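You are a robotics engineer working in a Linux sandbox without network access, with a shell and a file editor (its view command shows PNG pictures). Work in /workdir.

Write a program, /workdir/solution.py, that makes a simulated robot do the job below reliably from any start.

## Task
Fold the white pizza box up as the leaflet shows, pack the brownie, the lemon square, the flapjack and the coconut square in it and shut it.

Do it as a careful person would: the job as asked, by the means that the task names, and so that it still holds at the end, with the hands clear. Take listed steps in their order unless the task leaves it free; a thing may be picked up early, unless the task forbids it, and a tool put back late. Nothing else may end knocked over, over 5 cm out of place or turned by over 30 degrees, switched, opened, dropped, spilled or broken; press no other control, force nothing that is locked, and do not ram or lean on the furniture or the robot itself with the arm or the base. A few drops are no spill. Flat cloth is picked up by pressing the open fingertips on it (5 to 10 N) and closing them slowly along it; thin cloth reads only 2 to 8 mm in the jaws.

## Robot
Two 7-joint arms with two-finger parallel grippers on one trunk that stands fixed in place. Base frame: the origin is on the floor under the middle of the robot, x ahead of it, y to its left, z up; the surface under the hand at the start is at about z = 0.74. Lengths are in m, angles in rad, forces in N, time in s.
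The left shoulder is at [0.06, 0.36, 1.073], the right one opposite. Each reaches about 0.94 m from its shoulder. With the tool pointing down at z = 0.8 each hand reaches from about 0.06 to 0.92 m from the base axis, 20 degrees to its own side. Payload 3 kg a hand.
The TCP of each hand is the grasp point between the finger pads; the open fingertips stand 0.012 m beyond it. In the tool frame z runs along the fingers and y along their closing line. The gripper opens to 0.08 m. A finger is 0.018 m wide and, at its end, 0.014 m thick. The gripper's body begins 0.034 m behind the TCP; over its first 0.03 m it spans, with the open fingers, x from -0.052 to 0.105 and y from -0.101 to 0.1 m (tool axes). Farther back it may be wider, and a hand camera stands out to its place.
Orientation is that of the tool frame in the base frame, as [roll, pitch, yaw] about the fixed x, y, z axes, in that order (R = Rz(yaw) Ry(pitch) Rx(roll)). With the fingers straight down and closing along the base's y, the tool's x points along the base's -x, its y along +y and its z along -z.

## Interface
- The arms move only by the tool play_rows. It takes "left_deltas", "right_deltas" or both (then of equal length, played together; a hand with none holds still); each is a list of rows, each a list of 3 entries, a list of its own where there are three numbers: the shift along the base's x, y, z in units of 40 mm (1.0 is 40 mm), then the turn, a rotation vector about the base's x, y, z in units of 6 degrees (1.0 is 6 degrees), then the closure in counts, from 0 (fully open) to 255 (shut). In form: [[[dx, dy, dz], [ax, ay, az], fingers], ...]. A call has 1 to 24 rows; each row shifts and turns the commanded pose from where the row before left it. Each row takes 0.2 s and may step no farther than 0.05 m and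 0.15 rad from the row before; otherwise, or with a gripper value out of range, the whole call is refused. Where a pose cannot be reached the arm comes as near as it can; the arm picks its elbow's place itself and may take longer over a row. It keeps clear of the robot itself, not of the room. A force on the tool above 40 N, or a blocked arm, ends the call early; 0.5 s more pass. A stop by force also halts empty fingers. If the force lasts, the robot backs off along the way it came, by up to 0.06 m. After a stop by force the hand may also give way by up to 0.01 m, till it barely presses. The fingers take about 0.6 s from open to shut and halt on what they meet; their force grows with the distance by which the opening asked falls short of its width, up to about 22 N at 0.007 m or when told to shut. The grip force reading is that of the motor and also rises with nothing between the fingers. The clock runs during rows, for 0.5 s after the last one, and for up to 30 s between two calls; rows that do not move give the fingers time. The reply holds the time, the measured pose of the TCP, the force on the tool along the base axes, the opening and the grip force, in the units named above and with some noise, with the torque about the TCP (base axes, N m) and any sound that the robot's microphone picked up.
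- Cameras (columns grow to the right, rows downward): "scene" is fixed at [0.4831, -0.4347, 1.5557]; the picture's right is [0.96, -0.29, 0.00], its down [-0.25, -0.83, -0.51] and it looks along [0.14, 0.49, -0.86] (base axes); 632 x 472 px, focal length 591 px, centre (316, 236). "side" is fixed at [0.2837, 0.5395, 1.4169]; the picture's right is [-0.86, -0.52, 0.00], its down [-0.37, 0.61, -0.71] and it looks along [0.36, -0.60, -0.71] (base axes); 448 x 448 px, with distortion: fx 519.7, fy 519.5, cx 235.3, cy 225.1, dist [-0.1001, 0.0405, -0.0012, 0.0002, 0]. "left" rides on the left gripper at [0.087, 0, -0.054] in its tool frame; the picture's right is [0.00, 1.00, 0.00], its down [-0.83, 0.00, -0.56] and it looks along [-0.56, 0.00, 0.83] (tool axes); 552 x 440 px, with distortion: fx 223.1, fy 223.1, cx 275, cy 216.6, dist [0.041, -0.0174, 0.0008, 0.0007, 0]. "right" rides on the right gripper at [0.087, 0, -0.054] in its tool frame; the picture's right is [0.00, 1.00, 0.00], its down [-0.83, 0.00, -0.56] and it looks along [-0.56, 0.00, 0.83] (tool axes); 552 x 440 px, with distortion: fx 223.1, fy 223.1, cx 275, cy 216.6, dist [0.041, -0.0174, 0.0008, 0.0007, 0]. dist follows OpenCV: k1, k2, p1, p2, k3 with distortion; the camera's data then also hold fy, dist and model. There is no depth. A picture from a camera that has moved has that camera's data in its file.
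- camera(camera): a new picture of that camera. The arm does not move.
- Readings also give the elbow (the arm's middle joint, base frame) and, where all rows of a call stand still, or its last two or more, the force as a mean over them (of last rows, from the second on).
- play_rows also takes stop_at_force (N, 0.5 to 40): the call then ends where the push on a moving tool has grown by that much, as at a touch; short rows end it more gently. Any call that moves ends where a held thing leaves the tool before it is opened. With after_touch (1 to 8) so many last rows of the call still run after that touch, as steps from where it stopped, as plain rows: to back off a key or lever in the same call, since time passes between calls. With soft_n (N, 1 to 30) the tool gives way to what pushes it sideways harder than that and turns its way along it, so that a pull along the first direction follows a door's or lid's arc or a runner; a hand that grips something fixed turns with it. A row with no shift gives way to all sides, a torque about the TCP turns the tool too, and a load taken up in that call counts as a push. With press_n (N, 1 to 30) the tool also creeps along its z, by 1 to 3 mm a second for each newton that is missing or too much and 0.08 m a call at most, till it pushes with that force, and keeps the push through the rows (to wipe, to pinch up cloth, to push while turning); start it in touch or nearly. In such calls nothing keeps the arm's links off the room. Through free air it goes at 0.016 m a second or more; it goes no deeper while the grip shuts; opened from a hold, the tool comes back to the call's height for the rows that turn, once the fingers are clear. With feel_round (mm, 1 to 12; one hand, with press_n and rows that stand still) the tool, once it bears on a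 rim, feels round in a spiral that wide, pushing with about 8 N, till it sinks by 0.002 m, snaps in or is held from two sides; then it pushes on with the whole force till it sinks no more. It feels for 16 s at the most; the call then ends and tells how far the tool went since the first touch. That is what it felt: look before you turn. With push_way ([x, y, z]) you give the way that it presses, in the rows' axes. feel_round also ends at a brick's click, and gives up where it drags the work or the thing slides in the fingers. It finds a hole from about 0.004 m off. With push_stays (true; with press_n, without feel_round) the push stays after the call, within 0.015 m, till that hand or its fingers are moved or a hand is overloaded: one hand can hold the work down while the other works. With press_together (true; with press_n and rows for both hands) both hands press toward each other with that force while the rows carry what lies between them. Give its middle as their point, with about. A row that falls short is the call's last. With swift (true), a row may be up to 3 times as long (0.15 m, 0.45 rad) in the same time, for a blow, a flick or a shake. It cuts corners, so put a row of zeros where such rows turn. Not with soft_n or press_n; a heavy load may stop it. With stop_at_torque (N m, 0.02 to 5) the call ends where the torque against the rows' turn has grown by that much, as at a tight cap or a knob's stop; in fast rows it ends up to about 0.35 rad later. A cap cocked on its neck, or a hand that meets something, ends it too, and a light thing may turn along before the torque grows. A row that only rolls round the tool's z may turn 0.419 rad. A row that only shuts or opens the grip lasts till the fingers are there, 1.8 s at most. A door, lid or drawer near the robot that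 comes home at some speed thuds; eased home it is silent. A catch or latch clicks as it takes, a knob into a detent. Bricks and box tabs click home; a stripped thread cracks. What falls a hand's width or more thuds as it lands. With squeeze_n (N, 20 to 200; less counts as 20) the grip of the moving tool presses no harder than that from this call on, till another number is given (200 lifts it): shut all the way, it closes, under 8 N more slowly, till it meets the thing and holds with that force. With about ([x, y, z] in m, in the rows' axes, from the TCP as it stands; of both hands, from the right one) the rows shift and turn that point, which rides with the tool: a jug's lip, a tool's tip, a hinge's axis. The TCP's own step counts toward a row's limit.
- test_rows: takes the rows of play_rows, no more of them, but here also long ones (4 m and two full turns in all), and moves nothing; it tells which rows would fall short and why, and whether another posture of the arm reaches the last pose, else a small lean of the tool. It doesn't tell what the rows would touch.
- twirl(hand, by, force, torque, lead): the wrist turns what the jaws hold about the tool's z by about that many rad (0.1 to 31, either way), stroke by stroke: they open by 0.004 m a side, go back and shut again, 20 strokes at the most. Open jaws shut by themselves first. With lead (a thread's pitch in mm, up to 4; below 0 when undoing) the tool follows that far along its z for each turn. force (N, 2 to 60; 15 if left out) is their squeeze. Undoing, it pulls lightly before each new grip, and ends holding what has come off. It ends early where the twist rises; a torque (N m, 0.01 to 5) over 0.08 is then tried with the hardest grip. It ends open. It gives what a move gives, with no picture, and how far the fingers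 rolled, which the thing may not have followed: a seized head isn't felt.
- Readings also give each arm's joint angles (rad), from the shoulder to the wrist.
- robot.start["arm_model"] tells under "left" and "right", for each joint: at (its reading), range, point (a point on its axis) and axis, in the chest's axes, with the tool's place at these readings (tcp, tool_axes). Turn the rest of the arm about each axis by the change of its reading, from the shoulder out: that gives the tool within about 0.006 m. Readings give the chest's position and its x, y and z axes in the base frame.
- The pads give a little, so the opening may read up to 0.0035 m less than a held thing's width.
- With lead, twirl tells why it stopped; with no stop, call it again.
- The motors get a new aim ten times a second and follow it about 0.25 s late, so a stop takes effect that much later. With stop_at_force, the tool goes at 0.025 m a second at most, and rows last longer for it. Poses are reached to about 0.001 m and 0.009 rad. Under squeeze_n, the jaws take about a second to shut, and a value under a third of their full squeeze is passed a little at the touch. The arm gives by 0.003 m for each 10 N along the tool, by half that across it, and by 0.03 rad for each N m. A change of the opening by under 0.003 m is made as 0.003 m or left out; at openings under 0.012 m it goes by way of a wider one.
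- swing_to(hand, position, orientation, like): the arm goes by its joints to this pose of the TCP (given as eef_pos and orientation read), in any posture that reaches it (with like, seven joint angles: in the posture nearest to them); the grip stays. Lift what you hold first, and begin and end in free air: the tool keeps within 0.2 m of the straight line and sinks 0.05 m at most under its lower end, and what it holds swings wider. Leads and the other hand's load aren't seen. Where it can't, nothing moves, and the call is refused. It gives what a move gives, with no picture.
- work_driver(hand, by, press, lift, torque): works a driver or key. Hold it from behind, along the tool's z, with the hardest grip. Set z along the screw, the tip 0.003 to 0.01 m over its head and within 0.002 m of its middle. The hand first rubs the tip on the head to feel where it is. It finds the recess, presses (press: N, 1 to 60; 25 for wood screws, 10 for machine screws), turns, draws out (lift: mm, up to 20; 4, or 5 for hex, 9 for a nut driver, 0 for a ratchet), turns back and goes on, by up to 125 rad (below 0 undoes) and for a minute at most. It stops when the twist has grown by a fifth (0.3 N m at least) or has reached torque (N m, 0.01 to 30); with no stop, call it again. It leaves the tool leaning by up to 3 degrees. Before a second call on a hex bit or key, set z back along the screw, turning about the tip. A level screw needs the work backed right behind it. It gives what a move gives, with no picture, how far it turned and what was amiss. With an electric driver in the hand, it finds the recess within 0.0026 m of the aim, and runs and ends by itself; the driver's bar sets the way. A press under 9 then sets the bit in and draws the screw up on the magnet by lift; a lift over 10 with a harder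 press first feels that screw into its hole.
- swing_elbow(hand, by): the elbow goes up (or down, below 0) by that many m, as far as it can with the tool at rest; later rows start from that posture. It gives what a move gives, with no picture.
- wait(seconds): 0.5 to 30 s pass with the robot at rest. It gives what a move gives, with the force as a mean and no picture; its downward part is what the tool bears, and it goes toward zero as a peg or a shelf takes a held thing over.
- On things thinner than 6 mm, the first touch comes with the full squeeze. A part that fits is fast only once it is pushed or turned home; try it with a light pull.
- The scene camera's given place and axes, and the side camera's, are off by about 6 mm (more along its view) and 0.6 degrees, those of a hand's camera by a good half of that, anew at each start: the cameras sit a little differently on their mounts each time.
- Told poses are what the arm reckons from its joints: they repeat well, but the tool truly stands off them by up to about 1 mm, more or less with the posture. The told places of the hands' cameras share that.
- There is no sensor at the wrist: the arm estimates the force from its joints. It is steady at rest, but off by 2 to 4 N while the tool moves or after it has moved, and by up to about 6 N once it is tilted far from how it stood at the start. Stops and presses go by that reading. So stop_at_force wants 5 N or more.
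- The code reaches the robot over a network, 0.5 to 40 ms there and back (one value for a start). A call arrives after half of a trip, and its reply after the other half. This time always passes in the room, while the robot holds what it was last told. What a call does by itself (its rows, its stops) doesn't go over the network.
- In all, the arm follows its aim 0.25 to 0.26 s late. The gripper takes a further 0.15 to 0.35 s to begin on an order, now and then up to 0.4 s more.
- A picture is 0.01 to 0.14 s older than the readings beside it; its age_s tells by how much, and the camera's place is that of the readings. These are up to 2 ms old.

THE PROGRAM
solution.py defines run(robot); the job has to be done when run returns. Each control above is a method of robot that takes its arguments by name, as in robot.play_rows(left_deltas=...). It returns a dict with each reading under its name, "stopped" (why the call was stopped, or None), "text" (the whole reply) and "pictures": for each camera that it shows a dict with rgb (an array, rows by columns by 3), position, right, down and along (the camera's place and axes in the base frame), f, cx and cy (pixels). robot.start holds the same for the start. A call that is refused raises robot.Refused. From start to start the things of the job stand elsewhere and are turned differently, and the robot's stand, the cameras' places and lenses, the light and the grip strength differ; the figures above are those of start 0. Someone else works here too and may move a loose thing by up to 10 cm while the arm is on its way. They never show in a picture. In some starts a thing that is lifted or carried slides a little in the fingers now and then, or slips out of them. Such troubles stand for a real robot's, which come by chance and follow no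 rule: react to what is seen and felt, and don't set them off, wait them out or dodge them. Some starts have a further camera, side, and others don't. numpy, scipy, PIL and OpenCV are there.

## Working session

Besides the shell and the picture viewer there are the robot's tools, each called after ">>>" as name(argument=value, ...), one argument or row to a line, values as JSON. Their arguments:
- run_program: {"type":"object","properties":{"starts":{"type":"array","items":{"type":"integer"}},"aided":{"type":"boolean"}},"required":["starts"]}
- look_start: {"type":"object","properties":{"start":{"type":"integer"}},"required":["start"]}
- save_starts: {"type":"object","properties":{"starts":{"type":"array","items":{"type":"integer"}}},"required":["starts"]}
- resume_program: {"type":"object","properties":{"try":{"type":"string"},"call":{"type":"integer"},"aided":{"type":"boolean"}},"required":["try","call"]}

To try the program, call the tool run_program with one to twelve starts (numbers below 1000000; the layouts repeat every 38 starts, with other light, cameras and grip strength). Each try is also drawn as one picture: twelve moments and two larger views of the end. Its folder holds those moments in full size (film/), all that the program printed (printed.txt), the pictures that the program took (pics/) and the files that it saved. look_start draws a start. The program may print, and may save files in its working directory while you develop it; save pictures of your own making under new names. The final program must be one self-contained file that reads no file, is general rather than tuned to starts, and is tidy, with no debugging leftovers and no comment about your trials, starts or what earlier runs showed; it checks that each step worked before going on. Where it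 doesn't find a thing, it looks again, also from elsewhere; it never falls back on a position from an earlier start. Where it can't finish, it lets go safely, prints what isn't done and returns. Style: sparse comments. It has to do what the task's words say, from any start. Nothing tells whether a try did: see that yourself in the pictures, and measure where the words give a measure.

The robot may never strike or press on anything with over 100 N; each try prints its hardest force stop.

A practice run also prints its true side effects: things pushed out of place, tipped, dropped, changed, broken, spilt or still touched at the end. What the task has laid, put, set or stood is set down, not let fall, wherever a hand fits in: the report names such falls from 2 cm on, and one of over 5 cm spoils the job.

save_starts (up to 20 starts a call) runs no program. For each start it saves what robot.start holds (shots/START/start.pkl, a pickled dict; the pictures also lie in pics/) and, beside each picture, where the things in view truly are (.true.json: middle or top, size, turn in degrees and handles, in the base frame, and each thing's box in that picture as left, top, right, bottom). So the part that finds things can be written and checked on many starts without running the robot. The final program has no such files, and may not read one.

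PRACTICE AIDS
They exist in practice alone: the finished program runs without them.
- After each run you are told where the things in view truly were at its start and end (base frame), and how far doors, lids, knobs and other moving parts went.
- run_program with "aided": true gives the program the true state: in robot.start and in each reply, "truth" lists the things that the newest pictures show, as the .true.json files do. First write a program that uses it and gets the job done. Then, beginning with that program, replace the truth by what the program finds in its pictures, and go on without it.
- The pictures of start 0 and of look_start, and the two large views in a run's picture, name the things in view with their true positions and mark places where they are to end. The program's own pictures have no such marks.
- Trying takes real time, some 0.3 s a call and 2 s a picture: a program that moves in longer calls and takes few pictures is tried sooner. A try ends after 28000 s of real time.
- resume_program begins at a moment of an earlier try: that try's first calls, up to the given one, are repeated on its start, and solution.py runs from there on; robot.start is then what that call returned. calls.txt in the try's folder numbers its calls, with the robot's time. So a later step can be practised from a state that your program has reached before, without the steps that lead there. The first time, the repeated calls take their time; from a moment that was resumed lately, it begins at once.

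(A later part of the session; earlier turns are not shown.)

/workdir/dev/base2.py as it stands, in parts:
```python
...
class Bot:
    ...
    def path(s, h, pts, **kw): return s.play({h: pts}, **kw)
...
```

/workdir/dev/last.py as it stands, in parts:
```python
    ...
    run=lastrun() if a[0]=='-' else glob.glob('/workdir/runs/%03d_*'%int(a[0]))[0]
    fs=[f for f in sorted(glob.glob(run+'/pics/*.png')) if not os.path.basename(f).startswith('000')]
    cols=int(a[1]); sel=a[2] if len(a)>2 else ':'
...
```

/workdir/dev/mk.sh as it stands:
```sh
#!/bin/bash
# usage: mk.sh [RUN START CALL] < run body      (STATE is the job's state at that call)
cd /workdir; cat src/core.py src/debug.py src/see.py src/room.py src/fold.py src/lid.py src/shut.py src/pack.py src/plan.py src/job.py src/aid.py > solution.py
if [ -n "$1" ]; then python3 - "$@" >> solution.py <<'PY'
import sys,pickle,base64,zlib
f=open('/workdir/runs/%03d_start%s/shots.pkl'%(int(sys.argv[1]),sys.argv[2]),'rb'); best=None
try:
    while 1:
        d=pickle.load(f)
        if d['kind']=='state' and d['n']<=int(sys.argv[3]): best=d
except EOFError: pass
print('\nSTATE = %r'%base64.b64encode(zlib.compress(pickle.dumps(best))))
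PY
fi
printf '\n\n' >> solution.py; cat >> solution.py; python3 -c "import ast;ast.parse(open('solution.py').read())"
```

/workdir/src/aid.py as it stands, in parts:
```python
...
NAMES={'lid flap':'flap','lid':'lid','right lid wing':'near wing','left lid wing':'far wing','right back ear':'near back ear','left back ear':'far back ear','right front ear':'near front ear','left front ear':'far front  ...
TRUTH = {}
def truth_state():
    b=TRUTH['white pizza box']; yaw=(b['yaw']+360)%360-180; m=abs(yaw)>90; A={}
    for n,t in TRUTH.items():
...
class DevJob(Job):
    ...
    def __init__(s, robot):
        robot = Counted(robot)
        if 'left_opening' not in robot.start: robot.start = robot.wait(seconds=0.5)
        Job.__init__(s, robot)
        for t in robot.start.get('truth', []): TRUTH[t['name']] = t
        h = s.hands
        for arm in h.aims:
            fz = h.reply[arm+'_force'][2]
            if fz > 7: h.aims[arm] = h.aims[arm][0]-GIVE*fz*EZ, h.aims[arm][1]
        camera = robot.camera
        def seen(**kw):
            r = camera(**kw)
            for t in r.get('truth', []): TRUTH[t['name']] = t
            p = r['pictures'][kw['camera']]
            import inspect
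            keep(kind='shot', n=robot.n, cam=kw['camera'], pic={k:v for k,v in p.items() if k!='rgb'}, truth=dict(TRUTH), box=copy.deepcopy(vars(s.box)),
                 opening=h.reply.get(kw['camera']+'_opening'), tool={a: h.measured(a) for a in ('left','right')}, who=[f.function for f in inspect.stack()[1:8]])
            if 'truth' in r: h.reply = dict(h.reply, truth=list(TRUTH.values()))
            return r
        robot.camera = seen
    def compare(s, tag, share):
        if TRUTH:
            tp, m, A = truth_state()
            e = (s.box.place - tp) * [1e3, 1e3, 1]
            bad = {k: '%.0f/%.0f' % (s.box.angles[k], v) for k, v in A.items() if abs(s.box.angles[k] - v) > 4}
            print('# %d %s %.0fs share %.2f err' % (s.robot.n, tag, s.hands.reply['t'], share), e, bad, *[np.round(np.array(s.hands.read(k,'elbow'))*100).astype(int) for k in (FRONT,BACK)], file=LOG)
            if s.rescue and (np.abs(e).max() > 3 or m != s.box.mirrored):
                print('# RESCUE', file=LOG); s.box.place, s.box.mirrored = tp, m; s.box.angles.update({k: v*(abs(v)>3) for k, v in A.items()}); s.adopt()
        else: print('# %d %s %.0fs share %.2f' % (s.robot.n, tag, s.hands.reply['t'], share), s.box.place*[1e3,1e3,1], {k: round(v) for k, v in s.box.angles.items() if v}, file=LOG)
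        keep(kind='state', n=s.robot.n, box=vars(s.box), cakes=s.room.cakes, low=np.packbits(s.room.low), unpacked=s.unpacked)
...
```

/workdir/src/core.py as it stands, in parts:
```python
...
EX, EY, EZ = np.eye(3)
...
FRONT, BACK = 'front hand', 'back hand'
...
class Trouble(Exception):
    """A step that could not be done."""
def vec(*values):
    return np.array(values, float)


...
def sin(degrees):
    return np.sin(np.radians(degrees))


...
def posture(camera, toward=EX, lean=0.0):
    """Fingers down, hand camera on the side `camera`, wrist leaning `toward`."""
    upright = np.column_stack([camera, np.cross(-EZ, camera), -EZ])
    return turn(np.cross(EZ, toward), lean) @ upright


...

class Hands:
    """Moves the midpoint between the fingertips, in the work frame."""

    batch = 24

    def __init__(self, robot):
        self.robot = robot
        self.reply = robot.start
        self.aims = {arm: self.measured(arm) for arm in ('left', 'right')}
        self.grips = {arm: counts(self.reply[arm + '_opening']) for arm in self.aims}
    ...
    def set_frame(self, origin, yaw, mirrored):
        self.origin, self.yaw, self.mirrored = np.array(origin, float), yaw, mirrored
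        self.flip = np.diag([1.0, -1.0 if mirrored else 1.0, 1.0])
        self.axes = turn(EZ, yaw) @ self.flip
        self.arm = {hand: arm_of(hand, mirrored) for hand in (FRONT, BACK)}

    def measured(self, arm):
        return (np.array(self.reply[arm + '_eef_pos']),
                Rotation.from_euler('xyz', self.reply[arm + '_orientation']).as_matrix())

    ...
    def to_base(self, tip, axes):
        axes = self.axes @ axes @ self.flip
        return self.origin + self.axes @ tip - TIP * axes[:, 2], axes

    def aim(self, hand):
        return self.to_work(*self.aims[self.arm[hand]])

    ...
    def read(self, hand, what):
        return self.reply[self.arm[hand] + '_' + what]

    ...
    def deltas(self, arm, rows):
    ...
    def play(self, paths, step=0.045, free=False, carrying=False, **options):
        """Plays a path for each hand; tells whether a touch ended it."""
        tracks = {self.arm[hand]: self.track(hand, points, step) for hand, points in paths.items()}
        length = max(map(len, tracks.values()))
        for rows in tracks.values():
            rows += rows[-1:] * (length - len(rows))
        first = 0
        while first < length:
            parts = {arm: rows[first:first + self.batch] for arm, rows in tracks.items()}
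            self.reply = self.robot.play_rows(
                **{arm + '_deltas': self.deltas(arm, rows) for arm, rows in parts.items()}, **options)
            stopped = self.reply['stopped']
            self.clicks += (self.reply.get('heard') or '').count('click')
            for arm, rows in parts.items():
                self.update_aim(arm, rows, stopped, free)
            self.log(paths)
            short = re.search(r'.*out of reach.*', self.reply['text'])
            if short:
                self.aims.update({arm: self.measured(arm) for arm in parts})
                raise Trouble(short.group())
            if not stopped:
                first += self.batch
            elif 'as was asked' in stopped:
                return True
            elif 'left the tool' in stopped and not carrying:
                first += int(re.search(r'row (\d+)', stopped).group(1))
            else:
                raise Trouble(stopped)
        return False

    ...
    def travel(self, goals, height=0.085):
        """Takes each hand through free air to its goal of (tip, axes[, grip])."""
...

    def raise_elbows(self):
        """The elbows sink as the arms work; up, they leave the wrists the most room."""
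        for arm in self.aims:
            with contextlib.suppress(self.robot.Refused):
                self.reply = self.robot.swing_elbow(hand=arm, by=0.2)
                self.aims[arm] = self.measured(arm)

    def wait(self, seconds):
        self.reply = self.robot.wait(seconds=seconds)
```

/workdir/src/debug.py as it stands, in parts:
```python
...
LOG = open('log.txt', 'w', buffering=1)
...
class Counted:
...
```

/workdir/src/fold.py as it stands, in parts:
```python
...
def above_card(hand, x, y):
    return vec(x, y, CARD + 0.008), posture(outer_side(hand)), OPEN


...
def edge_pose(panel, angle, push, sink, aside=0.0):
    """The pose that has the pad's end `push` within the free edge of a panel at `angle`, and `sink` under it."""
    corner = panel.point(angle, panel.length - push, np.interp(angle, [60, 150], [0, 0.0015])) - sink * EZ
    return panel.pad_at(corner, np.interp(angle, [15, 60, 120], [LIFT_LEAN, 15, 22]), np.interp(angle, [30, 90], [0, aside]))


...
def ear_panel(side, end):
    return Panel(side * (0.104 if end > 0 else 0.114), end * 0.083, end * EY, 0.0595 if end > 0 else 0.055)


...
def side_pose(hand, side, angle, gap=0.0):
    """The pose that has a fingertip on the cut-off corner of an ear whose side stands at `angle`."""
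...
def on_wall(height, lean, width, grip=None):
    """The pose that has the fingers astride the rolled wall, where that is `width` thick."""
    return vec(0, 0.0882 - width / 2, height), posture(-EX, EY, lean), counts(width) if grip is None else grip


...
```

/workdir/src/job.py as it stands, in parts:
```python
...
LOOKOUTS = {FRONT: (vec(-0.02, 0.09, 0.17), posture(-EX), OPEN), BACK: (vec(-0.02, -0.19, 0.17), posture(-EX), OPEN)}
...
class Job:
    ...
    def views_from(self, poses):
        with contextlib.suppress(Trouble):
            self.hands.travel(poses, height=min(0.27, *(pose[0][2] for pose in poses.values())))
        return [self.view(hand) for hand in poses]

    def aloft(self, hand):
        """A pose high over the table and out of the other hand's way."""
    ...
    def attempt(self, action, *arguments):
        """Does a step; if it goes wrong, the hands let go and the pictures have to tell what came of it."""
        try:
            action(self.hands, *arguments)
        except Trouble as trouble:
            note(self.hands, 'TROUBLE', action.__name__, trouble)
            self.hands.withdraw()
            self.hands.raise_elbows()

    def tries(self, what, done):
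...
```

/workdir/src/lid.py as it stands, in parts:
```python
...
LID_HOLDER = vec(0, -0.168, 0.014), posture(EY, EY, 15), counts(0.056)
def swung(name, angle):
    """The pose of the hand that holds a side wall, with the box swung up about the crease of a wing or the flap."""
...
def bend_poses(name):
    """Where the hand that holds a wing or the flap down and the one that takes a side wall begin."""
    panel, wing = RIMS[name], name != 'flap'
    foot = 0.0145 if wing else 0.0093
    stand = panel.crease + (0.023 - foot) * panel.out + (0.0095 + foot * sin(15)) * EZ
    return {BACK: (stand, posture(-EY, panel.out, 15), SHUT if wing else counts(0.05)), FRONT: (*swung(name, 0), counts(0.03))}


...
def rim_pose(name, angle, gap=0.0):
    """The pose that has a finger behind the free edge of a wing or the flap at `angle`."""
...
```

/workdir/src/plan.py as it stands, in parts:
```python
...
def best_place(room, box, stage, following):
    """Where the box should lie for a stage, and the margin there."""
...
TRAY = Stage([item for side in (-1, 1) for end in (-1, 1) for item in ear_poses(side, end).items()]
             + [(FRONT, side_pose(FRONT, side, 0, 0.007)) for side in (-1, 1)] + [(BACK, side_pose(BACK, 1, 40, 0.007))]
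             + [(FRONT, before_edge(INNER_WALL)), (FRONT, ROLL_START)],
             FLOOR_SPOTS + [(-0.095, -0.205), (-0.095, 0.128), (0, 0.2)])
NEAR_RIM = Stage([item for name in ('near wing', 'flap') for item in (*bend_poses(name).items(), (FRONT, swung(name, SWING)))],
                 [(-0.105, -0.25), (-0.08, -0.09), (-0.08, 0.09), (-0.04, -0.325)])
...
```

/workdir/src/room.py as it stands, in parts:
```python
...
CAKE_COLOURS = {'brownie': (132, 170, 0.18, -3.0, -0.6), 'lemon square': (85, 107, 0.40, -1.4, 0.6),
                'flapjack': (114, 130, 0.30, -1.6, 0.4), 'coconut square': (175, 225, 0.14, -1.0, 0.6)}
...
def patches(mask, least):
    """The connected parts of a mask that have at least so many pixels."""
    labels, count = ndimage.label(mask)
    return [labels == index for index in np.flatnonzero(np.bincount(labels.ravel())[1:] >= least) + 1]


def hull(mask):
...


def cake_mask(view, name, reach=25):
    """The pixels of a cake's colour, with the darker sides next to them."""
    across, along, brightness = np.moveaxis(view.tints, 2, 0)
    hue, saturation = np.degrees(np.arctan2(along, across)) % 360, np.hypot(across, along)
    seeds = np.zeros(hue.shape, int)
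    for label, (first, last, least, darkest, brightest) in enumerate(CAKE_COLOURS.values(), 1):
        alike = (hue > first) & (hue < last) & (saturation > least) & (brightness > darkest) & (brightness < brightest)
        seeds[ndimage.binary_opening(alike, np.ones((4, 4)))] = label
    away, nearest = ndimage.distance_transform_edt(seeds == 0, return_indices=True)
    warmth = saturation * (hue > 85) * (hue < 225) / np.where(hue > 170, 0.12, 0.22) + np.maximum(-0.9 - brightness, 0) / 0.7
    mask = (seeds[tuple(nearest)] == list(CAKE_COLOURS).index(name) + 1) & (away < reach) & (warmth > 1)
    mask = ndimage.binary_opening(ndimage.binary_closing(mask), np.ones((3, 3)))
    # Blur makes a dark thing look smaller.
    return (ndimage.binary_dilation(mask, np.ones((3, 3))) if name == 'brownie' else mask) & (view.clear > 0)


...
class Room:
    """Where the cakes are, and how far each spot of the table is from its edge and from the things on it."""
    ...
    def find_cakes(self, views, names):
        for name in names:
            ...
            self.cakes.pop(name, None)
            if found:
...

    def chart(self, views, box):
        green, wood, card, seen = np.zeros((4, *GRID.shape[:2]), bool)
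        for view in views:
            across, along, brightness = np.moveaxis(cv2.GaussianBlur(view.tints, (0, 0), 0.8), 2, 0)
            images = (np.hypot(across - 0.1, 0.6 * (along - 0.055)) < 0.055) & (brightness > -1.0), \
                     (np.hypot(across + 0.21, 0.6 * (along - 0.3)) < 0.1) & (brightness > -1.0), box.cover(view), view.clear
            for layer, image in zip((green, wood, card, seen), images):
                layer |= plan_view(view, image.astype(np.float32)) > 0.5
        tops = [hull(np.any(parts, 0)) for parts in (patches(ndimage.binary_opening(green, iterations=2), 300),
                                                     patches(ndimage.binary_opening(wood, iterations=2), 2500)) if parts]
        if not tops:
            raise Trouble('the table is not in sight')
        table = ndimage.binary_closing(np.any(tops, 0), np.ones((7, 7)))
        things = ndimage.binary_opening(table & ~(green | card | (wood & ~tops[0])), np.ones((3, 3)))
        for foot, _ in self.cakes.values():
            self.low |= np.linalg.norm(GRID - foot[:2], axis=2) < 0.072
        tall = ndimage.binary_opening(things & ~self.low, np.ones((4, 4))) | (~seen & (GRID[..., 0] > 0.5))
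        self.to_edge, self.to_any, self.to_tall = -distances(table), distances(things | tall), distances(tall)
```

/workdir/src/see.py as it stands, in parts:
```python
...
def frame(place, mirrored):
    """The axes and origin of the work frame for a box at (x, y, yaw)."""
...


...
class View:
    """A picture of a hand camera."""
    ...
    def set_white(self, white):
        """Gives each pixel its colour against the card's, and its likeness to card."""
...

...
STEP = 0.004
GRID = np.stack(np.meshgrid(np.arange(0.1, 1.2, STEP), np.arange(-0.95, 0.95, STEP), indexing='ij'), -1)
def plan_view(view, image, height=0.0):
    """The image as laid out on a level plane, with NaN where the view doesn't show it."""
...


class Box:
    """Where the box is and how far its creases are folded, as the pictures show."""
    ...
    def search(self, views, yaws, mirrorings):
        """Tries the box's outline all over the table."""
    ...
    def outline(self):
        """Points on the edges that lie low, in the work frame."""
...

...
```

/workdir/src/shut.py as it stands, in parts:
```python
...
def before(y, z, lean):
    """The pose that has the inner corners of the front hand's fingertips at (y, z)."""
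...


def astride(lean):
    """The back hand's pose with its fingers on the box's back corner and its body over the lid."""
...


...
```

View /workdir/runs/071_start47/film.png

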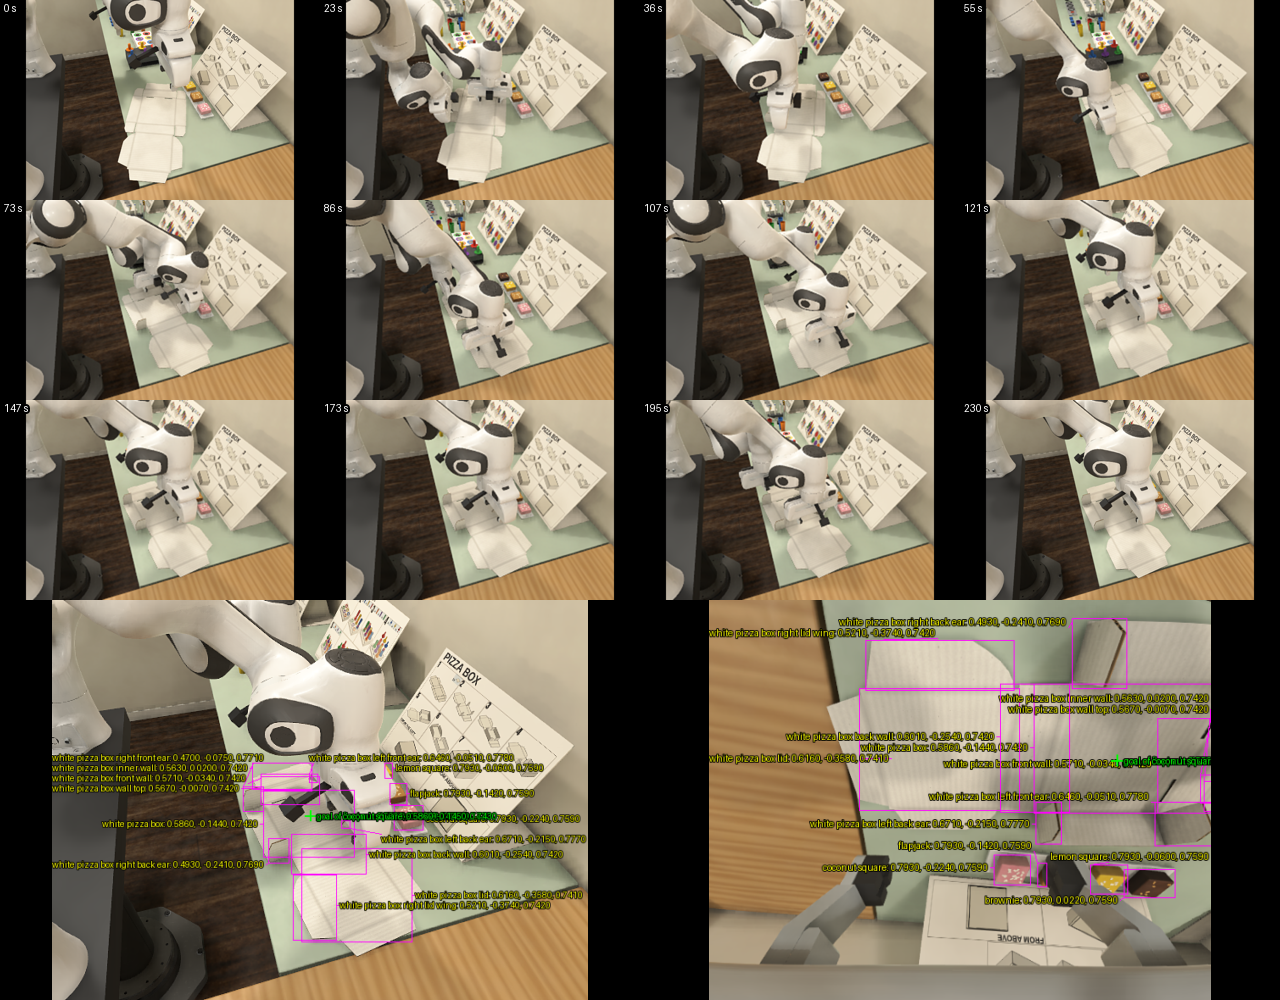

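```bash
cd /workdir; python3 - <<'EOF'
import re
s=open('src/core.py').read()
s=s.replace('''class Hands:
    """Moves''','''def arm_pose(model, joints):
    """The TCP, the tool's axes and the axis of the elbow at these joint angles, in the chest's frame."""
    spin, shift, axes = np.eye(3), np.zeros(3), []
    for point, axis, change in zip(np.array(model['point']), np.array(model['axis']), joints - model['at']):
        own = Rotation.from_rotvec(axis * change).as_matrix()
        spin, shift = spin @ own, shift + spin @ (point - own @ point)
        axes.append(spin @ axis)
    return shift + spin @ model['tcp'], spin @ model['tool_axes'], axes[3]


def swivelled(model, joints, tilt):
    """The joint angles that keep the tool's pose and tilt the axis of the elbow by this angle."""
    tcp, axes, _ = arm_pose(model, joints)

    def misses(angles):
        new_tcp, new_axes, elbow = arm_pose(model, angles)
        return np.concatenate([3 * (new_tcp - tcp), (new_axes - axes).ravel(), [elbow[2] - sin(tilt)]])

    side = np.sign(tilt) * 0.3
    bounds = np.array(model['range']).T
    return optimize.least_squares(misses, np.clip(joints, *(bounds * 0.99)), bounds=bounds).x


class Hands:
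    """Moves''')
open('src/core.py','w').write(s)
EOF
cat > /tmp/t.py <<'EOF'
exec(open('/workdir/src/core.py').read())
import pickle
np.set_printoptions(precision=3,suppress=True)
d=pickle.load(open('/workdir/shots/0/start.pkl','rb'))
for a in ('left','right'):
    m=d['arm_model'][a]; print(a,m['range'][6],m['axis'][3],m['axis'][0],m['axis'][6])
    q=np.array(d[a+'_joint angles'] if a+'_joint angles' in d else m['at'])
    for tilt in (-30,-15,0,15,30):
        r=swivelled(m,q,tilt); print(tilt,r,arm_pose(m,r)[0],arm_pose(m,r)[2])
print([k for k in d])
EOF
python3 /tmp/t.py
```

```text
left [-3.64774, 2.07694] [0.1085, 0.9941, -0.0027] [0.0, 0.0, -1.0] [0.0002, 0.0007, 1.0]
-30 [-1.285  0.524  1.569  1.987 -0.562  1.213  0.503] [ 0.619  0.3   -0.003] [ 0.243  0.831 -0.5  ]
-15 [-1.251  0.264  1.44   2.008 -0.291  1.116  0.316] [ 0.619  0.3   -0.003] [ 0.177  0.95  -0.259]
0 [0.107 0.044 0.    2.016 0.001 1.082 0.108] [ 0.619  0.3   -0.003] [0.107 0.994 0.   ]
15 [ 1.466  0.264 -1.44   2.008  0.293  1.116 -0.101] [ 0.619  0.3   -0.003] [0.029 0.965 0.259]
30 [ 1.5    0.524 -1.57   1.986  0.564  1.214 -0.287] [ 0.619  0.3   -0.003] [-0.061  0.864  0.5  ]
right [-3.64774, 2.07694] [-0.2613, 0.9652, -0.0134] [0.0, 0.0, 1.0] [-0.0004, 0.0008, -1.0]
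-30 [-1.048 -0.55   1.277  2.435  0.642  0.988 -0.209] [ 0.502 -0.239 -0.081] [-0.157  0.852 -0.5  ]
-15 [-0.776 -0.306  1.035  2.462  0.346  0.87   0.009] [ 0.502 -0.239 -0.081] [-0.228  0.939 -0.259]
0 [ 0.268 -0.158  0.     2.473  0.001  0.827  0.267] [ 0.502 -0.239 -0.081] [-0.265  0.964 -0.   ]
15 [ 1.312 -0.306 -1.034  2.462 -0.345  0.87   0.525] [ 0.502 -0.239 -0.081] [-0.284  0.923  0.259]
30 [ 1.584 -0.55  -1.277  2.435 -0.642  0.988  0.743] [ 0.502 -0.239 -0.081] [-0.3    0.812  0.5  ]
['stopped', 'text', 't', 'left_eef_pos', 'left_orientation', 'left_force', 'left_torque', 'left_opening', 'left_grasp_force', 'left_joint angles', 'left_elbow', 'right_eef_pos', 'right_orientation', 'right_force', 'right_torque', 'right_opening', 'right_grasp_force', 'right_joint angles', 'right_elbow', 'chest position', 'chest axes', 'pictures', 'arm_model']
```

```bash
cd /workdir; sed -i '/    side = np.sign(tilt) \* 0.3/d' src/core.py; dev/mk.sh <<'EOF'
def tilts(h):
    return [round(np.degrees(np.arcsin(arm_pose(h.robot.start['arm_model'][a], np.array(h.reply[a+'_joint angles']))[2][2]))*(1 if a=='right' else -1)) for a in ('left','right')]
def set_tilt(h, tilt):
    for a in ('left','right'):
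        like = swivelled(MODEL[a], np.array(h.reply[a+'_joint angles']), tilt*(1 if a=='right' else -1))
        try:
            h.reply = h.robot.swing_to(hand=a, position=list(h.reply[a+'_eef_pos']), orientation=list(h.reply[a+'_orientation']), like=like.tolist())
        except h.robot.Refused as e: print('refused', a, str(e)[:150], file=LOG)
        h.aims[a] = h.measured(a)
def margin(h, poses):
    # both hands go to their poses, then the front one closes in
    out = {}
    for hand, pose in poses.items():
        here = h.aim(hand)
        far = pose[0] + (0.06*EY if hand == FRONT else 0)
        pts = [(vec(*far[:2], 0.2), pose[1]), (far, pose[1]), (pose[0] - (0.16*EY if hand == FRONT else 0), pose[1])]
        out[h.arm[hand]+'_deltas'] = h.deltas(h.arm[hand], [(*h.to_base(*p), 0) for p in pts])
    t = h.robot.test_rows(**out)['text']
    m = re.findall(r'(left|right) hand would fall short: row ([\d, ]+) \(row (\d+): ([^;]*); short by ([\d.]+) m', t)
    if not m: return '>160'
    return '/'.join((str(round(160-float(x[4])*1000)) if x[2]=='3' else 'r'+x[2]+':'+x[4]) + ('' if 'other arm' in x[3] else '('+x[3][-9:]+')') for x in m)
CASES = {'across': {BACK: above_card(BACK,0,-0.15), FRONT: (vec(-0.14,0.083,0.09), posture(EY))},
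  'side': {BACK: (vec(0.04,-0.085,0.09), posture(-EY)), FRONT: side_pose(FRONT,-1,90)},
  'roll': {BACK: (vec(0.0,-0.083,0.06), posture(-EY)), FRONT: on_wall(0.011,8,0.028)},
  'flap': {BACK: bend_poses('flap')[BACK], FRONT: swung('flap',38)},
  'rimN': {BACK: rim_pose('near wing',17,0.014), FRONT: LID_HOLDER},
  'rimN2': {BACK: rim_pose('near wing',165), FRONT: LID_HOLDER},
  'rimF': {BACK: rim_pose('far wing',165), FRONT: LID_HOLDER},
  'ear': {BACK: (vec(-0.126,-0.026,0.075), edge_pose(ear_panel(-1,-1),163,0,0,12)[1]), FRONT: above_card(FRONT,0.05,0.06)},
  'shut': {BACK: astride(22), FRONT: before(0.0735,0.057,8)},
  }
@guarded
def run(j):
    global MODEL
    h = j.hands; MODEL = j.robot.start['arm_model']
    print(list(CASES), file=LOG)
    for mirrored, y, yaw in ((False,-0.14,8),(False,-0.04,0),(True,-0.17,0)):
        h.set_frame(vec(0.58,y,0.74), yaw, mirrored)
        h.travel({k: (p[0]+0.1*EZ, p[1]) for k,p in LOOKOUTS.items()}, height=0.27)
        for tilt in (-15,0,15,30,45):
            t0 = h.reply['t']
            set_tilt(h, tilt)
            print('#', mirrored, y, tilt, tilts(h), '%.1fs'%(h.reply['t']-t0), [margin(h, c) for c in CASES.values()], file=LOG)
        set_tilt(h, 25)
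        for c in ('across','roll','flap','rimN'):
            try: h.travel({k: (p[0]+0.2*EZ, p[1]) for k,p in CASES[c].items()}, height=0.27)
            except Trouble as e: print('#', e, file=LOG)
            a = tilts(h)
            h.travel({k: (p[0]+0.1*EZ, p[1]) for k,p in LOOKOUTS.items()}, height=0.27)
            print('# drift', c, a, tilts(h), file=LOG)
EOF
```

```text
(no output)
```

>>> run_program(
  starts=[47],
  aided=true,
)

```text
start 47: the program ran to its end; ended at 153 s after 204 calls; force stops 0; side effects: none; picture: runs/072_start47/film.png
truly, at the start (base frame, m): white pizza box middle [0.596, -0.155, 0.741], turned 157.0 degrees; brownie middle [0.793, 0.022, 0.759], turned -92.0 degrees; white pizza box inside top [0.595, -0.156, 0.743], turned 157.0 degrees; lemon square middle [0.793, -0.06, 0.759], turned -88.0 degrees; flapjack middle [0.793, -0.142, 0.759], turned -93.0 degrees; coconut square middle [0.793, -0.224, 0.759], turned -89.0 degrees; blue lolly stick middle [0.563, 0.227, 0.797], turned -90.0 degrees; purple lolly stick middle [0.638, 0.227, 0.797], turned -90.0 degrees; orange lolly stick middle [0.563, 0.303, 0.797], turned -90.0 degrees; yellow lolly stick middle [0.638, 0.303, 0.797], turned -90.0 degrees; stick holder middle [0.638, 0.265, 0.769], turned -90.0 degrees; green lolly stick middle [0.713, 0.227, 0.797], turned -90.0 degrees; white pizza box right front ear middle [0.541, -0.01, 0.741], turned to -0.0 degrees (shut 90.0, open 0.0); red lolly stick middle [0.713, 0.303, 0.797], turned -90.0 degrees; white pizza box left lid wing middle [0.6, -0.394, 0.741], turned to 0.0 degrees (shut 90.0, open 0.0); white pizza box lid middle [0.513, -0.354, 0.741], turned to 0.0 degrees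 (shut 90.0, open 0.0)
truly, at the end (base frame, m): white pizza box middle [0.596, -0.155, 0.741], turned 157.0 degrees; brownie middle [0.793, 0.022, 0.759], turned -92.0 degrees; white pizza box inside top [0.595, -0.156, 0.743], turned 157.0 degrees; lemon square middle [0.793, -0.06, 0.759], turned -88.0 degrees; flapjack middle [0.793, -0.142, 0.759], turned -93.0 degrees; coconut square middle [0.793, -0.224, 0.759], turned -89.0 degrees; white pizza box back wall middle [0.553, -0.257, 0.741], turned to -0.0 degrees (shut 90.0, open 0.0); white pizza box right front ear middle [0.541, -0.01, 0.741], turned to -0.0 degrees (shut 90.0, open 0.0); white pizza box left back ear middle [0.651, -0.297, 0.741], turned to 0.0 degrees (shut 90.0, open 0.0); white pizza box wall top middle [0.649, -0.027, 0.741], turned to -0.0 degrees (shut 90.0, open 0.0); blue lolly stick middle [0.563, 0.227, 0.797], turned -90.0 degrees; white pizza box inner wall middle [0.659, -0.002, 0.741], turned to 0.0 degrees (shut 90.0, open 0.0); white pizza box front wall middle [0.638, -0.052, 0.741], turned to -0.0 degrees (shut 90.0, open 0.0); white pizza box lid middle [0.513, -0.354, 0.741], turned to 0.0 degrees (shut 90.0, open 0.0); white pizza box right back ear middle [0.456, -0.216, 0.741], turned to 0.0 degrees (shut 90.0, open 0.0); purple lolly stick middle [0.638, 0.227, 0.797], turned -90.0 degrees
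truly, parts that move: white pizza box right front ear turns from 90 (shut) to 0 (open) degrees: -0 at the start, -0 to -0 on the way, -0 at the end; white pizza box left lid wing turns from 90 (shut) to 0 (open) degrees: 0 at the start, 0 to 0 on the way, 0 at the end; white pizza box lid turns from 90 (shut) to 0 (open) degrees: 0 at the start, 0 to 0 on the way, 0 at the end; white pizza box left back ear turns from 90 (shut) to 0 (open) degrees: 0 at the start, 0 to 0 on the way, 0 at the end; white pizza box right side turns from 90 (shut) to 0 (open) degrees: 0 at the start, 0 to 0 on the way, 0 at the end; white pizza box back wall turns from 90 (shut) to 0 (open) degrees: -0 at the start, -0 to -0 on the way, -0 at the end; white pizza box front wall turns from 90 (shut) to 0 (open) degrees: -0 at the start, -0 to -0 on the way, -0 at the end; white pizza box wall top turns from 90 (shut) to 0 (open) degrees: -0 at the start, -0 to -0 on the way, -0 at the end
```

```bash
cd /workdir; grep -E "^(#|\[|ref)" runs/072_start47/log.txt | cut -c1-220
```

```text
['across', 'side', 'roll', 'flap', 'rimN', 'rimN2', 'rimF', 'ear', 'shut']
# False -0.14 -15 [-14, -13] 5.5s ['9', '-26', '7', '-7(stretched)', '-20(stretched)', '-20(stretched)', '-20(stretched)', '119(stretched)', '-5']
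# False -0.14 0 [0, 0] 5.4s ['76', '20', '86', '-8(stretched)', '-21(stretched)', '-21(stretched)', '-21(stretched)', '116(stretched)', '35']
# False -0.14 15 [14, 15] 5.2s ['131', '73', '88', '-9(stretched)', '-22(stretched)', '-22(stretched)', '-22(stretched)', '121(stretched)', '35']
# False -0.14 30 [28, 29] 2.7s ['138', '79', '88', '-10(stretched)', '-23(stretched)', '-23(stretched)', '-23(stretched)', '120(stretched)', '35']
# False -0.14 45 [45, 43] 2.7s ['141', '84', '88', '-10(stretched)', '-22(stretched)', '-22(stretched)', '-22(stretched)', '120(stretched)', '33']
# drift across [34, 44] [26, 24]
# drift roll [30, 42] [26, 23]
# left hand out of reach, approached as far as the arm can: row 9 (row 9: the arm is stretched; short by 0.023 m and 0.14 rad)
# drift flap [35, 52] [18, 23]
# left hand out of reach, approached as far as the arm can: row 11 (row 11: the arm is stretched; short by 0.023 m and 0.14 rad)
# drift rimN [44, 54] [18, 23]
# False -0.04 -15 [-13, -16] 5.5s ['50', '-5', '40', '72', '83', '72', '84', '152', '28']
# False -0.04 0 [0, 0] 5.7s ['95', '45', '84', '26', '17', '11', '14', '>160', '28']
# False -0.04 15 [14, 12] 5.6s ['>160', '102', '88', '115(stretched)', '89(stretched)', '89(stretched)', '89(stretched)', '127', '34']
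# False -0.04 30 [27, 32] 2.9s ['>160', '102', '88', '115(stretched)', '89(stretched)', '89(stretched)', '89(stretched)', '>160', '32']
# False -0.04 45 [42, 41] 2.4s ['>160', '104', '88', '115(stretched)', '88(stretched)', '88(stretched)', '88(stretched)', '>160', '34']
# drift across [36, 44] [22, 22]
# drift roll [29, 41] [22, 21]
# drift flap [41, 59] [23, 22]
# drift rimN [52, 54] [23, 22]
# True -0.17 -15 [-18, -17] 4.6s ['79', '29', '67', '27', '36', '34', '18', '150', '20']
# True -0.17 0 [-6, -2] 4.0s ['79', '29', '61', '28', '39', '25', '17', '>160', '20']
# True -0.17 15 [-7, 12] 3.9s ['79', '28', '84', '27', '39', '25', '17', '>160', '34']
# True -0.17 30 [27, 27] 4.7s ['>160', '105', '89', '>160', '116(shoulder))', '99', '98', '>160', '34']
# True -0.17 45 [41, 41] 2.5s ['>160', '105', '90', '>160', '118(shoulder))', '99', '98', '>160', '34']
# drift across [42, 44] [22, 22]
# drift roll [43, 26] [22, 20]
# drift flap [46, 23] [22, 21]
# drift rimN [33, 46] [21, 20]
# 204 end box[ 16 -15   1] 157 t0 
```

```bash
cd /workdir; python3 - <<'EOF'
s=open('src/core.py').read()
old=s[s.index("    def raise_elbows(self):"):s.index("    def wait(self, seconds):")]
s=s.replace(old,'''    def spread_elbow(self, hand):
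        """Swings the elbow outward, where the forearm leaves the other arm room."""
        arm = self.arm[hand]
        model, outward = self.robot.start['arm_model'][arm], 1 if arm == 'right' else -1
        for tilt in (22, 30, 16):
            joints = np.array(self.read(hand, 'joint angles'))
            if sin(10) < outward * arm_pose(model, joints)[2][2] < sin(38):
                return
            with contextlib.suppress(self.robot.Refused):
                self.reply = self.robot.swing_to(hand=arm, position=list(self.read(hand, 'eef_pos')),
                                                 orientation=list(self.read(hand, 'orientation')),
                                                 like=swivelled(model, joints, outward * tilt).tolist())
                self.aims[arm] = self.measured(arm)

''')
s=s.replace('''            short = re.search(r'.*out of reach.*', self.reply['text'])
            if short:
                self.aims.update({arm: self.measured(arm) for arm in parts})
                raise Trouble(short.group())
            if not stopped:
''','''            short = re.search(r'.*out of reach\\D*(\\d+).*short by ([\\d.]+) m and ([\\d.]+) rad.*', self.reply['text'])
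            if short:
                self.aims.update({arm: self.measured(arm) for arm in parts})
                if float(short.group(2)) > 0.003 or float(short.group(3)) > 0.04:
                    raise Trouble(short.group())
                first += int(short.group(1))
            elif not stopped:
''')
open('src/core.py','w').write(s)
s=open('src/job.py').read()
s=s.replace('''min(0.27, *(pose[0][2] for pose in poses.values())))
''','''min(0.27, *(pose[0][2] for pose in poses.values())))
            for hand in poses:
                self.hands.spread_elbow(hand)
''')
s=s.replace("            self.hands.raise_elbows()\n","").replace("        self.hands.raise_elbows()\n","")
open('src/job.py','w').write(s)
s=open('src/aid.py').read()
s=s.replace("*[np.round(np.array(s.hands.read(k,'elbow'))*100).astype(int) for k in (FRONT,BACK)]","[round(np.degrees(np.arcsin(arm_pose(MODEL[a], np.array(s.hands.reply[a+'_joint angles']))[2][2]))*(1 if a=='right' else -1)) for a in ('left','right')]")
s=s.replace("        robot = Counted(robot)\n        if 'left_opening' not in robot.start: robot.start = robot.wait(seconds=0.5)\n        Job.__init__","        robot = Counted(robot)\n        if 'left_opening' not in robot.start: robot.start = robot.wait(seconds=0.5)\n        robot.start = dict(robot.start); robot.start.setdefault('arm_model', MODEL)\n        Job.__init__")
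import pickle
m=pickle.load(open('shots/0/start.pkl','rb'))['arm_model']
s=s.replace("TRUTH = {}\n","TRUTH = {}\nMODEL = %r\n"%m)
open('src/aid.py','w').write(s)
EOF
grep -h "out of reach" runs/07*/log.txt | sed -E 's/.*(hand out of reach)/\1/' | cut -c1-170 | sed -E 's/[0-9]+/N/g' | sort | uniq -c | sort -rn | head -5; cat dev/t_plan.py; cat dev/vis.py | head -50
python3 - <<'EOF'
import pickle,numpy as np
for s in (0,5,17,30):
    d=pickle.load(open(f'/workdir/shots/{s}/start.pkl','rb')); print(d['chest position'], d['chest axes'], d['arm_model']['left']['point'][0], d['arm_model']['right']['point'][0])
EOF
```

```text
      4 hand out of reach, approached as far as the arm can: row N (row N: the arm would meet the other arm; short by N.N m and N.N rad) box[-N  N  N] -N tN fEN=N bEF=N bEN
      2 hand out of reach, approached as far as the arm can: row N (row N: the arm is stretched; short by N.N m and N.N rad) box[N N N] -N tN fEF=N bEN=N bEF=N sideF=N
      2 hand out of reach, approached as far as the arm can: row N (row N: the arm is stretched; short by N.N m and N.N rad)
      1 hand out of reach, approached as far as the arm can: row N (row N: the arm would meet the other arm; short by N.N m and N.N rad) box[N N N] -N tN fEN=N bEF=N sideN=
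      1 hand out of reach, approached as far as the arm can: row N (row N: the arm would meet the other arm; short by N.N m and N.N rad) box[-N -N  N] -N tN fEN=N bEF=N bEN
exec(open('/workdir/dev/vis.py').read())
rows=[]
for st in (4,25,28):
    S=pickle.load(open(f'/workdir/runs/049_start{st}/shots.pkl','rb'))
    V=[View(s['pic'],s['cam'],np.zeros(6)) for s in S[:2]]
    row=[]
    for v in V:
        im=np.dstack([np.nan_to_num(plan_view(v,v.picture['rgb'][...,c].astype(float))) for c in (2,1,0)]).astype(np.uint8)
        row.append(cv2.resize(im[::-1,::-1],None,fx=1.6,fy=1.6))
    rows.append(np.hstack(row))
cv2.imwrite('/workdir/pics/v.png',np.vstack(rows))
import pickle,time,sys,glob
def note(*a): pass
exec(''.join(open('/workdir/src/%s.py'%f).read() for f in 'core see room fold lid shut plan'.split()))
np.set_printoptions(precision=1,suppress=True,linewidth=200)
NAMES={'lid flap':'flap','lid':'lid','right lid wing':'near wing','left lid wing':'far wing','right back ear':'near back ear','left back ear':'far back ear','right front ear':'near front ear','left front ear':'far front ear','inner wall':'inner','wall top':'top','front wall':'front','back wall':'back','right side':'near side','left side':'far side'}
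def truth_of(shots):
    T={}
    for s in shots:
        for t in s['truth']: T[t['name']]=t
    b=T['white pizza box']; yaw=(b['yaw']+360)%360-180; m=abs(yaw)>90
    A={}
    for n,t in T.items():
        k=NAMES.get(n.replace('white pizza box ',''))
        if k and m: k=k.replace('near','#').replace('far','near').replace('#','far')
        if k: A[k]=t['now']
    return vec(*b['centre'][:2],b['yaw'] if m else yaw),m,A,T
def draw(box,views,fn='/workdir/pics/v.png',k=1.5,card=False,cols=2):
    ims=[]
    for v in views:
        im=np.dstack([v.card*255]*3).astype(np.uint8) if card else v.picture['rgb'][...,::-1]
        im=cv2.resize(im,None,fx=k,fy=k,interpolation=cv2.INTER_CUBIC)
        for p in box.edges(v,BLANK.fold(box.angles))[2]: cv2.circle(im,tuple(np.round(((p+.5)*k-.5)*8).astype(int)),8,(0,0,255),-1,cv2.LINE_AA,3)
        ims.append(cv2.rotate(im,cv2.ROTATE_180)[int(60*k):])
    while len(ims)%cols: ims.append(ims[0]*0)
    cv2.imwrite(fn,np.vstack([np.hstack(ims[i:i+cols]) for i in range(0,len(ims),cols)]))
def calibrated(S):
    box=Box(); S0=[s for s in S[:7] if s['cam']!='scene']
    V=[View(s['pic'],s['cam'],box.mounts[s['cam']]) for s in S0]
    t=time.time(); box.search(V[:2],np.arange(-90,90,3),(False,True)); coarse=box.place.copy(); t1=time.time()-t
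    box.learn_white(V)
    q=[box.refine(V[:2],8),box.refine(V,14,True),box.refine(V,6,True),box.refine(V,3,True)]
    tp,m,A,T=truth_of(S[:7])
    print('coarse',(coarse-tp)*[1e3,1e3,1],'fine',(box.place-tp)*[1e3,1e3,1],m==box.mirrored,np.round(np.array(q)*100),'t %.1f %.1f'%(t1,time.time()-t-t1),[ (v*[1e3,1e3,1e3,57,57,57]) for v in box.mounts.values()])
    return box,V

def saved(st):
    import json
    s=pickle.load(open(f'/workdir/shots/{st}/start.pkl','rb')); T={}
    for f in glob.glob(f'/workdir/shots/{st}/pics/*.true.json'):
        j=json.load(open(f)); j=j if isinstance(j,list) else j.get('things',j)
        for t in j: T[t['name']]=t
    tp,m,A,_=truth_of([dict(truth=list(T.values()))])
    box=Box(); box.place,box.mirrored=tp,m
    V=[View(s['pictures'][arm],arm,np.zeros(6)) for arm in ('left','right')]
    box.learn_white(V)
    return box,V,T
[-0.0001, -0.0, 1.073] [[1.0, 0.0, 0.0], [0.0, 1.0, 0.0], [0.0, 0.0, 1.0]] [0.06, 0.36, 0.0] [0.06, -0.36, 0.0]
[-0.0, -0.0, 1.0729] [[1.0, 0.0004, 0.0], [-0.0004, 1.0, 0.0], [0.0, 0.0, 1.0]] [0.06, 0.36, 0.0] [0.06, -0.36, 0.0]
[0.0001, -0.0, 1.073] [[1.0, 0.0004, 0.0], [-0.0004, 1.0, 0.0], [0.0, 0.0, 1.0]] [0.06, 0.36, 0.0] [0.06, -0.36, 0.0]
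[0.0, 0.0001, 1.073] [[1.0, 0.0004, 0.0], [-0.0004, 1.0, 0.0], [0.0, 0.0, 1.0]] [0.06, 0.36, 0.0] [0.06, -0.36, 0.0]
```

```bash
cd /workdir; python3 - <<'EOF'
s=open('src/core.py').read()
old=s[s.index("            short = re.search(r'.*out of reach"):s.index("            elif 'as was asked' in stopped:\n                return True")]
s=s.replace(old,'''            short = re.search(r'.*out of reach\\D*(\\d*).*', self.reply['text'])
            if short:
                self.aims.update({arm: self.measured(arm) for arm in parts})
                if not re.search(r'short by 0\\.0(0[0-3])? m and 0\\.0([0-3]\\d*)? rad', short.group()):
                    raise Trouble(short.group())
            if not stopped:
                first += int(short.group(1)) if short else self.batch
''')
open('src/core.py','w').write(s)
EOF
cat > dev/shots.py <<'EOF'
exec(open('/workdir/dev/vis.py').read().replace("'core see room fold lid shut plan'","'core see room fold lid shut pack plan'"))
import copy,os
LOG=sys.stdout
def load(run,start):
    d='/workdir/runs/%03d_start%s/'%(run,start); f=open(d+'shots.pkl','rb'); out=[]
    try:
        while 1: out.append(pickle.load(f))
    except EOFError: pass
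    files=sorted(glob.glob(d+'pics/*.png')); shots=[s for s in out if s['kind']=='shot']
    files=[x for x in files if not os.path.basename(x).startswith('000_')]
    assert len(files)==len(shots),(len(files),len(shots))
    for s,x in zip(shots,files): s['file']=x
    return shots,[s for s in out if s['kind']=='state']
def view_of(s):
    box=Box(); vars(box).update(copy.deepcopy(s['box']))
    pic=dict(s['pic'],rgb=cv2.imread(s['file'])[...,::-1].copy())
    v=View(pic,s['cam'],box.mounts[s['cam']],s['opening'])
    if s['cam'] in box.whites: v.set_white(box.whites[s['cam']])
    return box,v
def plan_rgb(v):
    return np.dstack([np.nan_to_num(plan_view(v,v.picture['rgb'][...,c].astype(float))) for c in (2,1,0)]).astype(np.uint8)
def chart_pic(room,box,V,stage,goal):
    ims=[plan_rgb(v) for v in V]
    im=np.where((GRID[...,1]>0)[...,None],*(ims if V[0].arm=='left' else ims[::-1])); im=np.where(im.sum(2,keepdims=True)==0,np.maximum(*ims),im).copy()
    k=4; im=cv2.resize(im,None,fx=k,fy=k,interpolation=cv2.INTER_CUBIC)
    for fld,col in ((room.to_any,(0,255,255)),(room.to_tall,(0,0,255)),(-room.to_edge,(255,0,0))):
        m=cv2.resize((fld<0).astype(np.uint8),None,fx=k,fy=k,interpolation=cv2.INTER_NEAREST)
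        cv2.drawContours(im,cv2.findContours(m,cv2.RETR_LIST,cv2.CHAIN_APPROX_NONE)[0],-1,col,1)
    for pts,col in ((stage.high,(255,0,255)),(stage.low,(0,0,0)),(box.outline(),(0,160,0)),(stage.spots,(255,0,0))):
        for p in box.to_base(pts,goal): c=((p[:2]-GRID[0,0])/STEP+.5)*k; cv2.circle(im,(int(c[1]),int(c[0])),2,col,-1)
    return im[::-1,::-1][200:900,400:1600]
EOF
cat > /tmp/t.py <<'EOF'
exec(open('/workdir/dev/shots.py').read())
S,ST=load(71,41)
print([(s['n'],s['who'][2:5]) for s in S][:14])
S2=[s for s in S if 'make_room' in s['who'] and 'survey' in s['who']][:2]
box=view_of(S2[0])[0]; V=[view_of(s)[1] for s in S2]
room=Room(); room.find_cakes(V,list(CAKE_COLOURS)); room.chart(V,box)
goal,m=best_place(room,box,TRAY,NEAR_RIM); print(goal*[1e3,1e3,1],m*1e3)
cv2.imwrite('/workdir/pics/v.png',chart_pic(room,box,V,TRAY,goal))
EOF
python3 /tmp/t.py
```

```text
[(2, ['survey', 'find_blank', 'find_blank']), (3, ['survey', 'find_blank', 'find_blank']), (6, ['find_blank', 'find_blank', 'fold']), (7, ['find_blank', 'find_blank', 'fold']), (9, ['find_blank', 'find_blank', 'fold']), (10, ['find_blank', 'find_blank', 'fold']), (20, ['look', 'look', 'fold_ear']), (21, ['look', 'look', 'fold_ear']), (23, ['survey', 'make_room', 'fold']), (24, ['survey', 'make_room', 'fold']), (32, ['look', 'look', 'make_room']), (33, ['look', 'look', 'make_room']), (43, ['look', 'look', 'fold_ear']), (44, ['look', 'look', 'fold_ear'])]
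[652. -94.   8.] -20.0
```

View /workdir/pics/v.png

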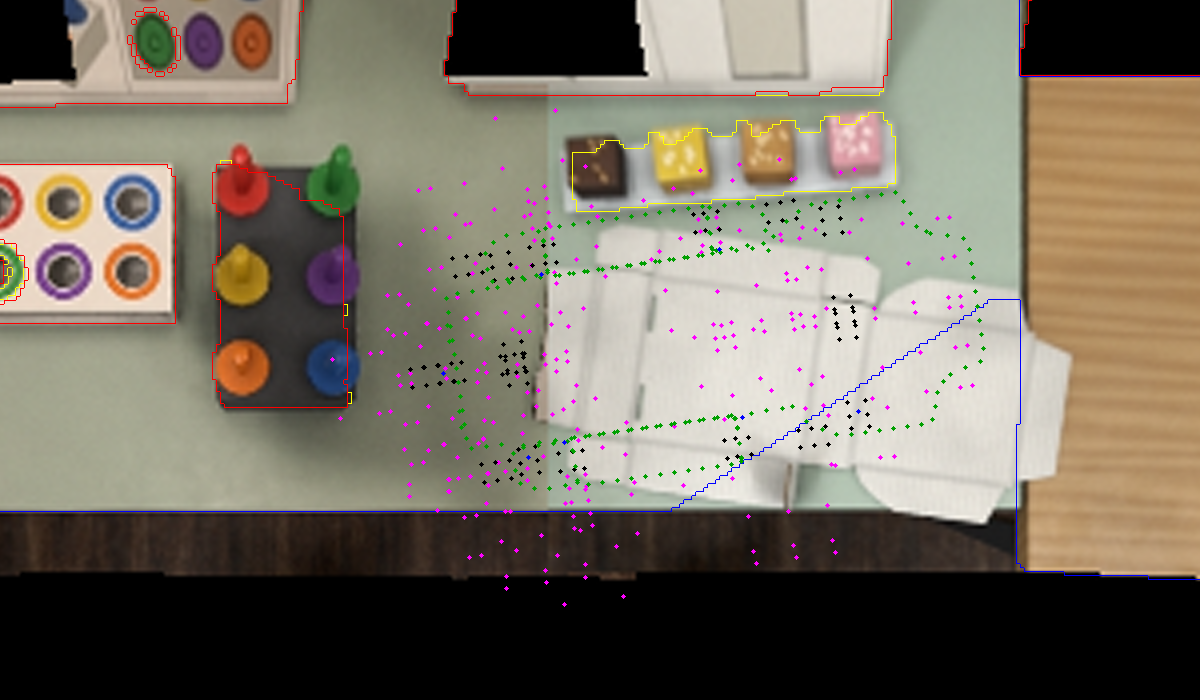

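```bash
cd /workdir; python3 - <<'EOF'
s=open('src/room.py').read()
s=s.replace('''def cake_mask(view''','''def rectangle(mask):
    corners = cv2.boxPoints(cv2.minAreaRect(cv2.findNonZero(mask.astype(np.uint8))))
    return cv2.fillConvexPoly(np.zeros(mask.shape, np.uint8), np.round(corners).astype(np.int32), 1) > 0


def cake_mask(view''')
s=s.replace('''        tops = [hull(np.any(parts, 0)) for parts in (patches(ndimage.binary_opening(green, iterations=2), 300),
                                                     patches(ndimage.binary_opening(wood, iterations=2), 2500)) if parts]''','''        tops = [rectangle(np.any(parts, 0)) for parts in (patches(ndimage.binary_opening(green, iterations=2), 300),
                                                          patches(ndimage.binary_opening(wood, iterations=2), 2500)) if parts]''')
open('src/room.py','w').write(s)
EOF
cat > /tmp/t.py <<'EOF'
exec(open('/workdir/dev/shots.py').read())
ims=[]
for run,st in ((71,41),(71,47),(71,2),(71,28),(71,4),(71,21)):
    S,ST=load(run,st)
    S2=[s for s in S if 'make_room' in s['who'] and 'survey' in s['who']][:2]
    box=view_of(S2[0])[0]; V=[view_of(s)[1] for s in S2]
    room=Room(); room.find_cakes(V,list(CAKE_COLOURS)); room.chart(V,box)
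    goal,m=best_place(room,box,TRAY,NEAR_RIM); print(st,len(room.cakes),goal*[1e3,1e3,1],m*1e3)
    ims.append(cv2.resize(chart_pic(room,box,V,TRAY,goal),None,fx=.6,fy=.6,interpolation=cv2.INTER_AREA))
cv2.imwrite('/workdir/pics/v.png',np.vstack([np.hstack(ims[i:i+2]) for i in (0,2,4)]))
EOF
python3 /tmp/t.py
```

```text
41 4 [ 608. -126.    8.] 12.0
47 4 [ 552. -142.    0.] 20.0
2 2 [660. -14.   8.] 12.0
28 4 [ 572. -150.    0.] 20.0
4 4 [624. -30.   0.] 20.0
21 4 [ 548. -150.    0.] 20.0
```

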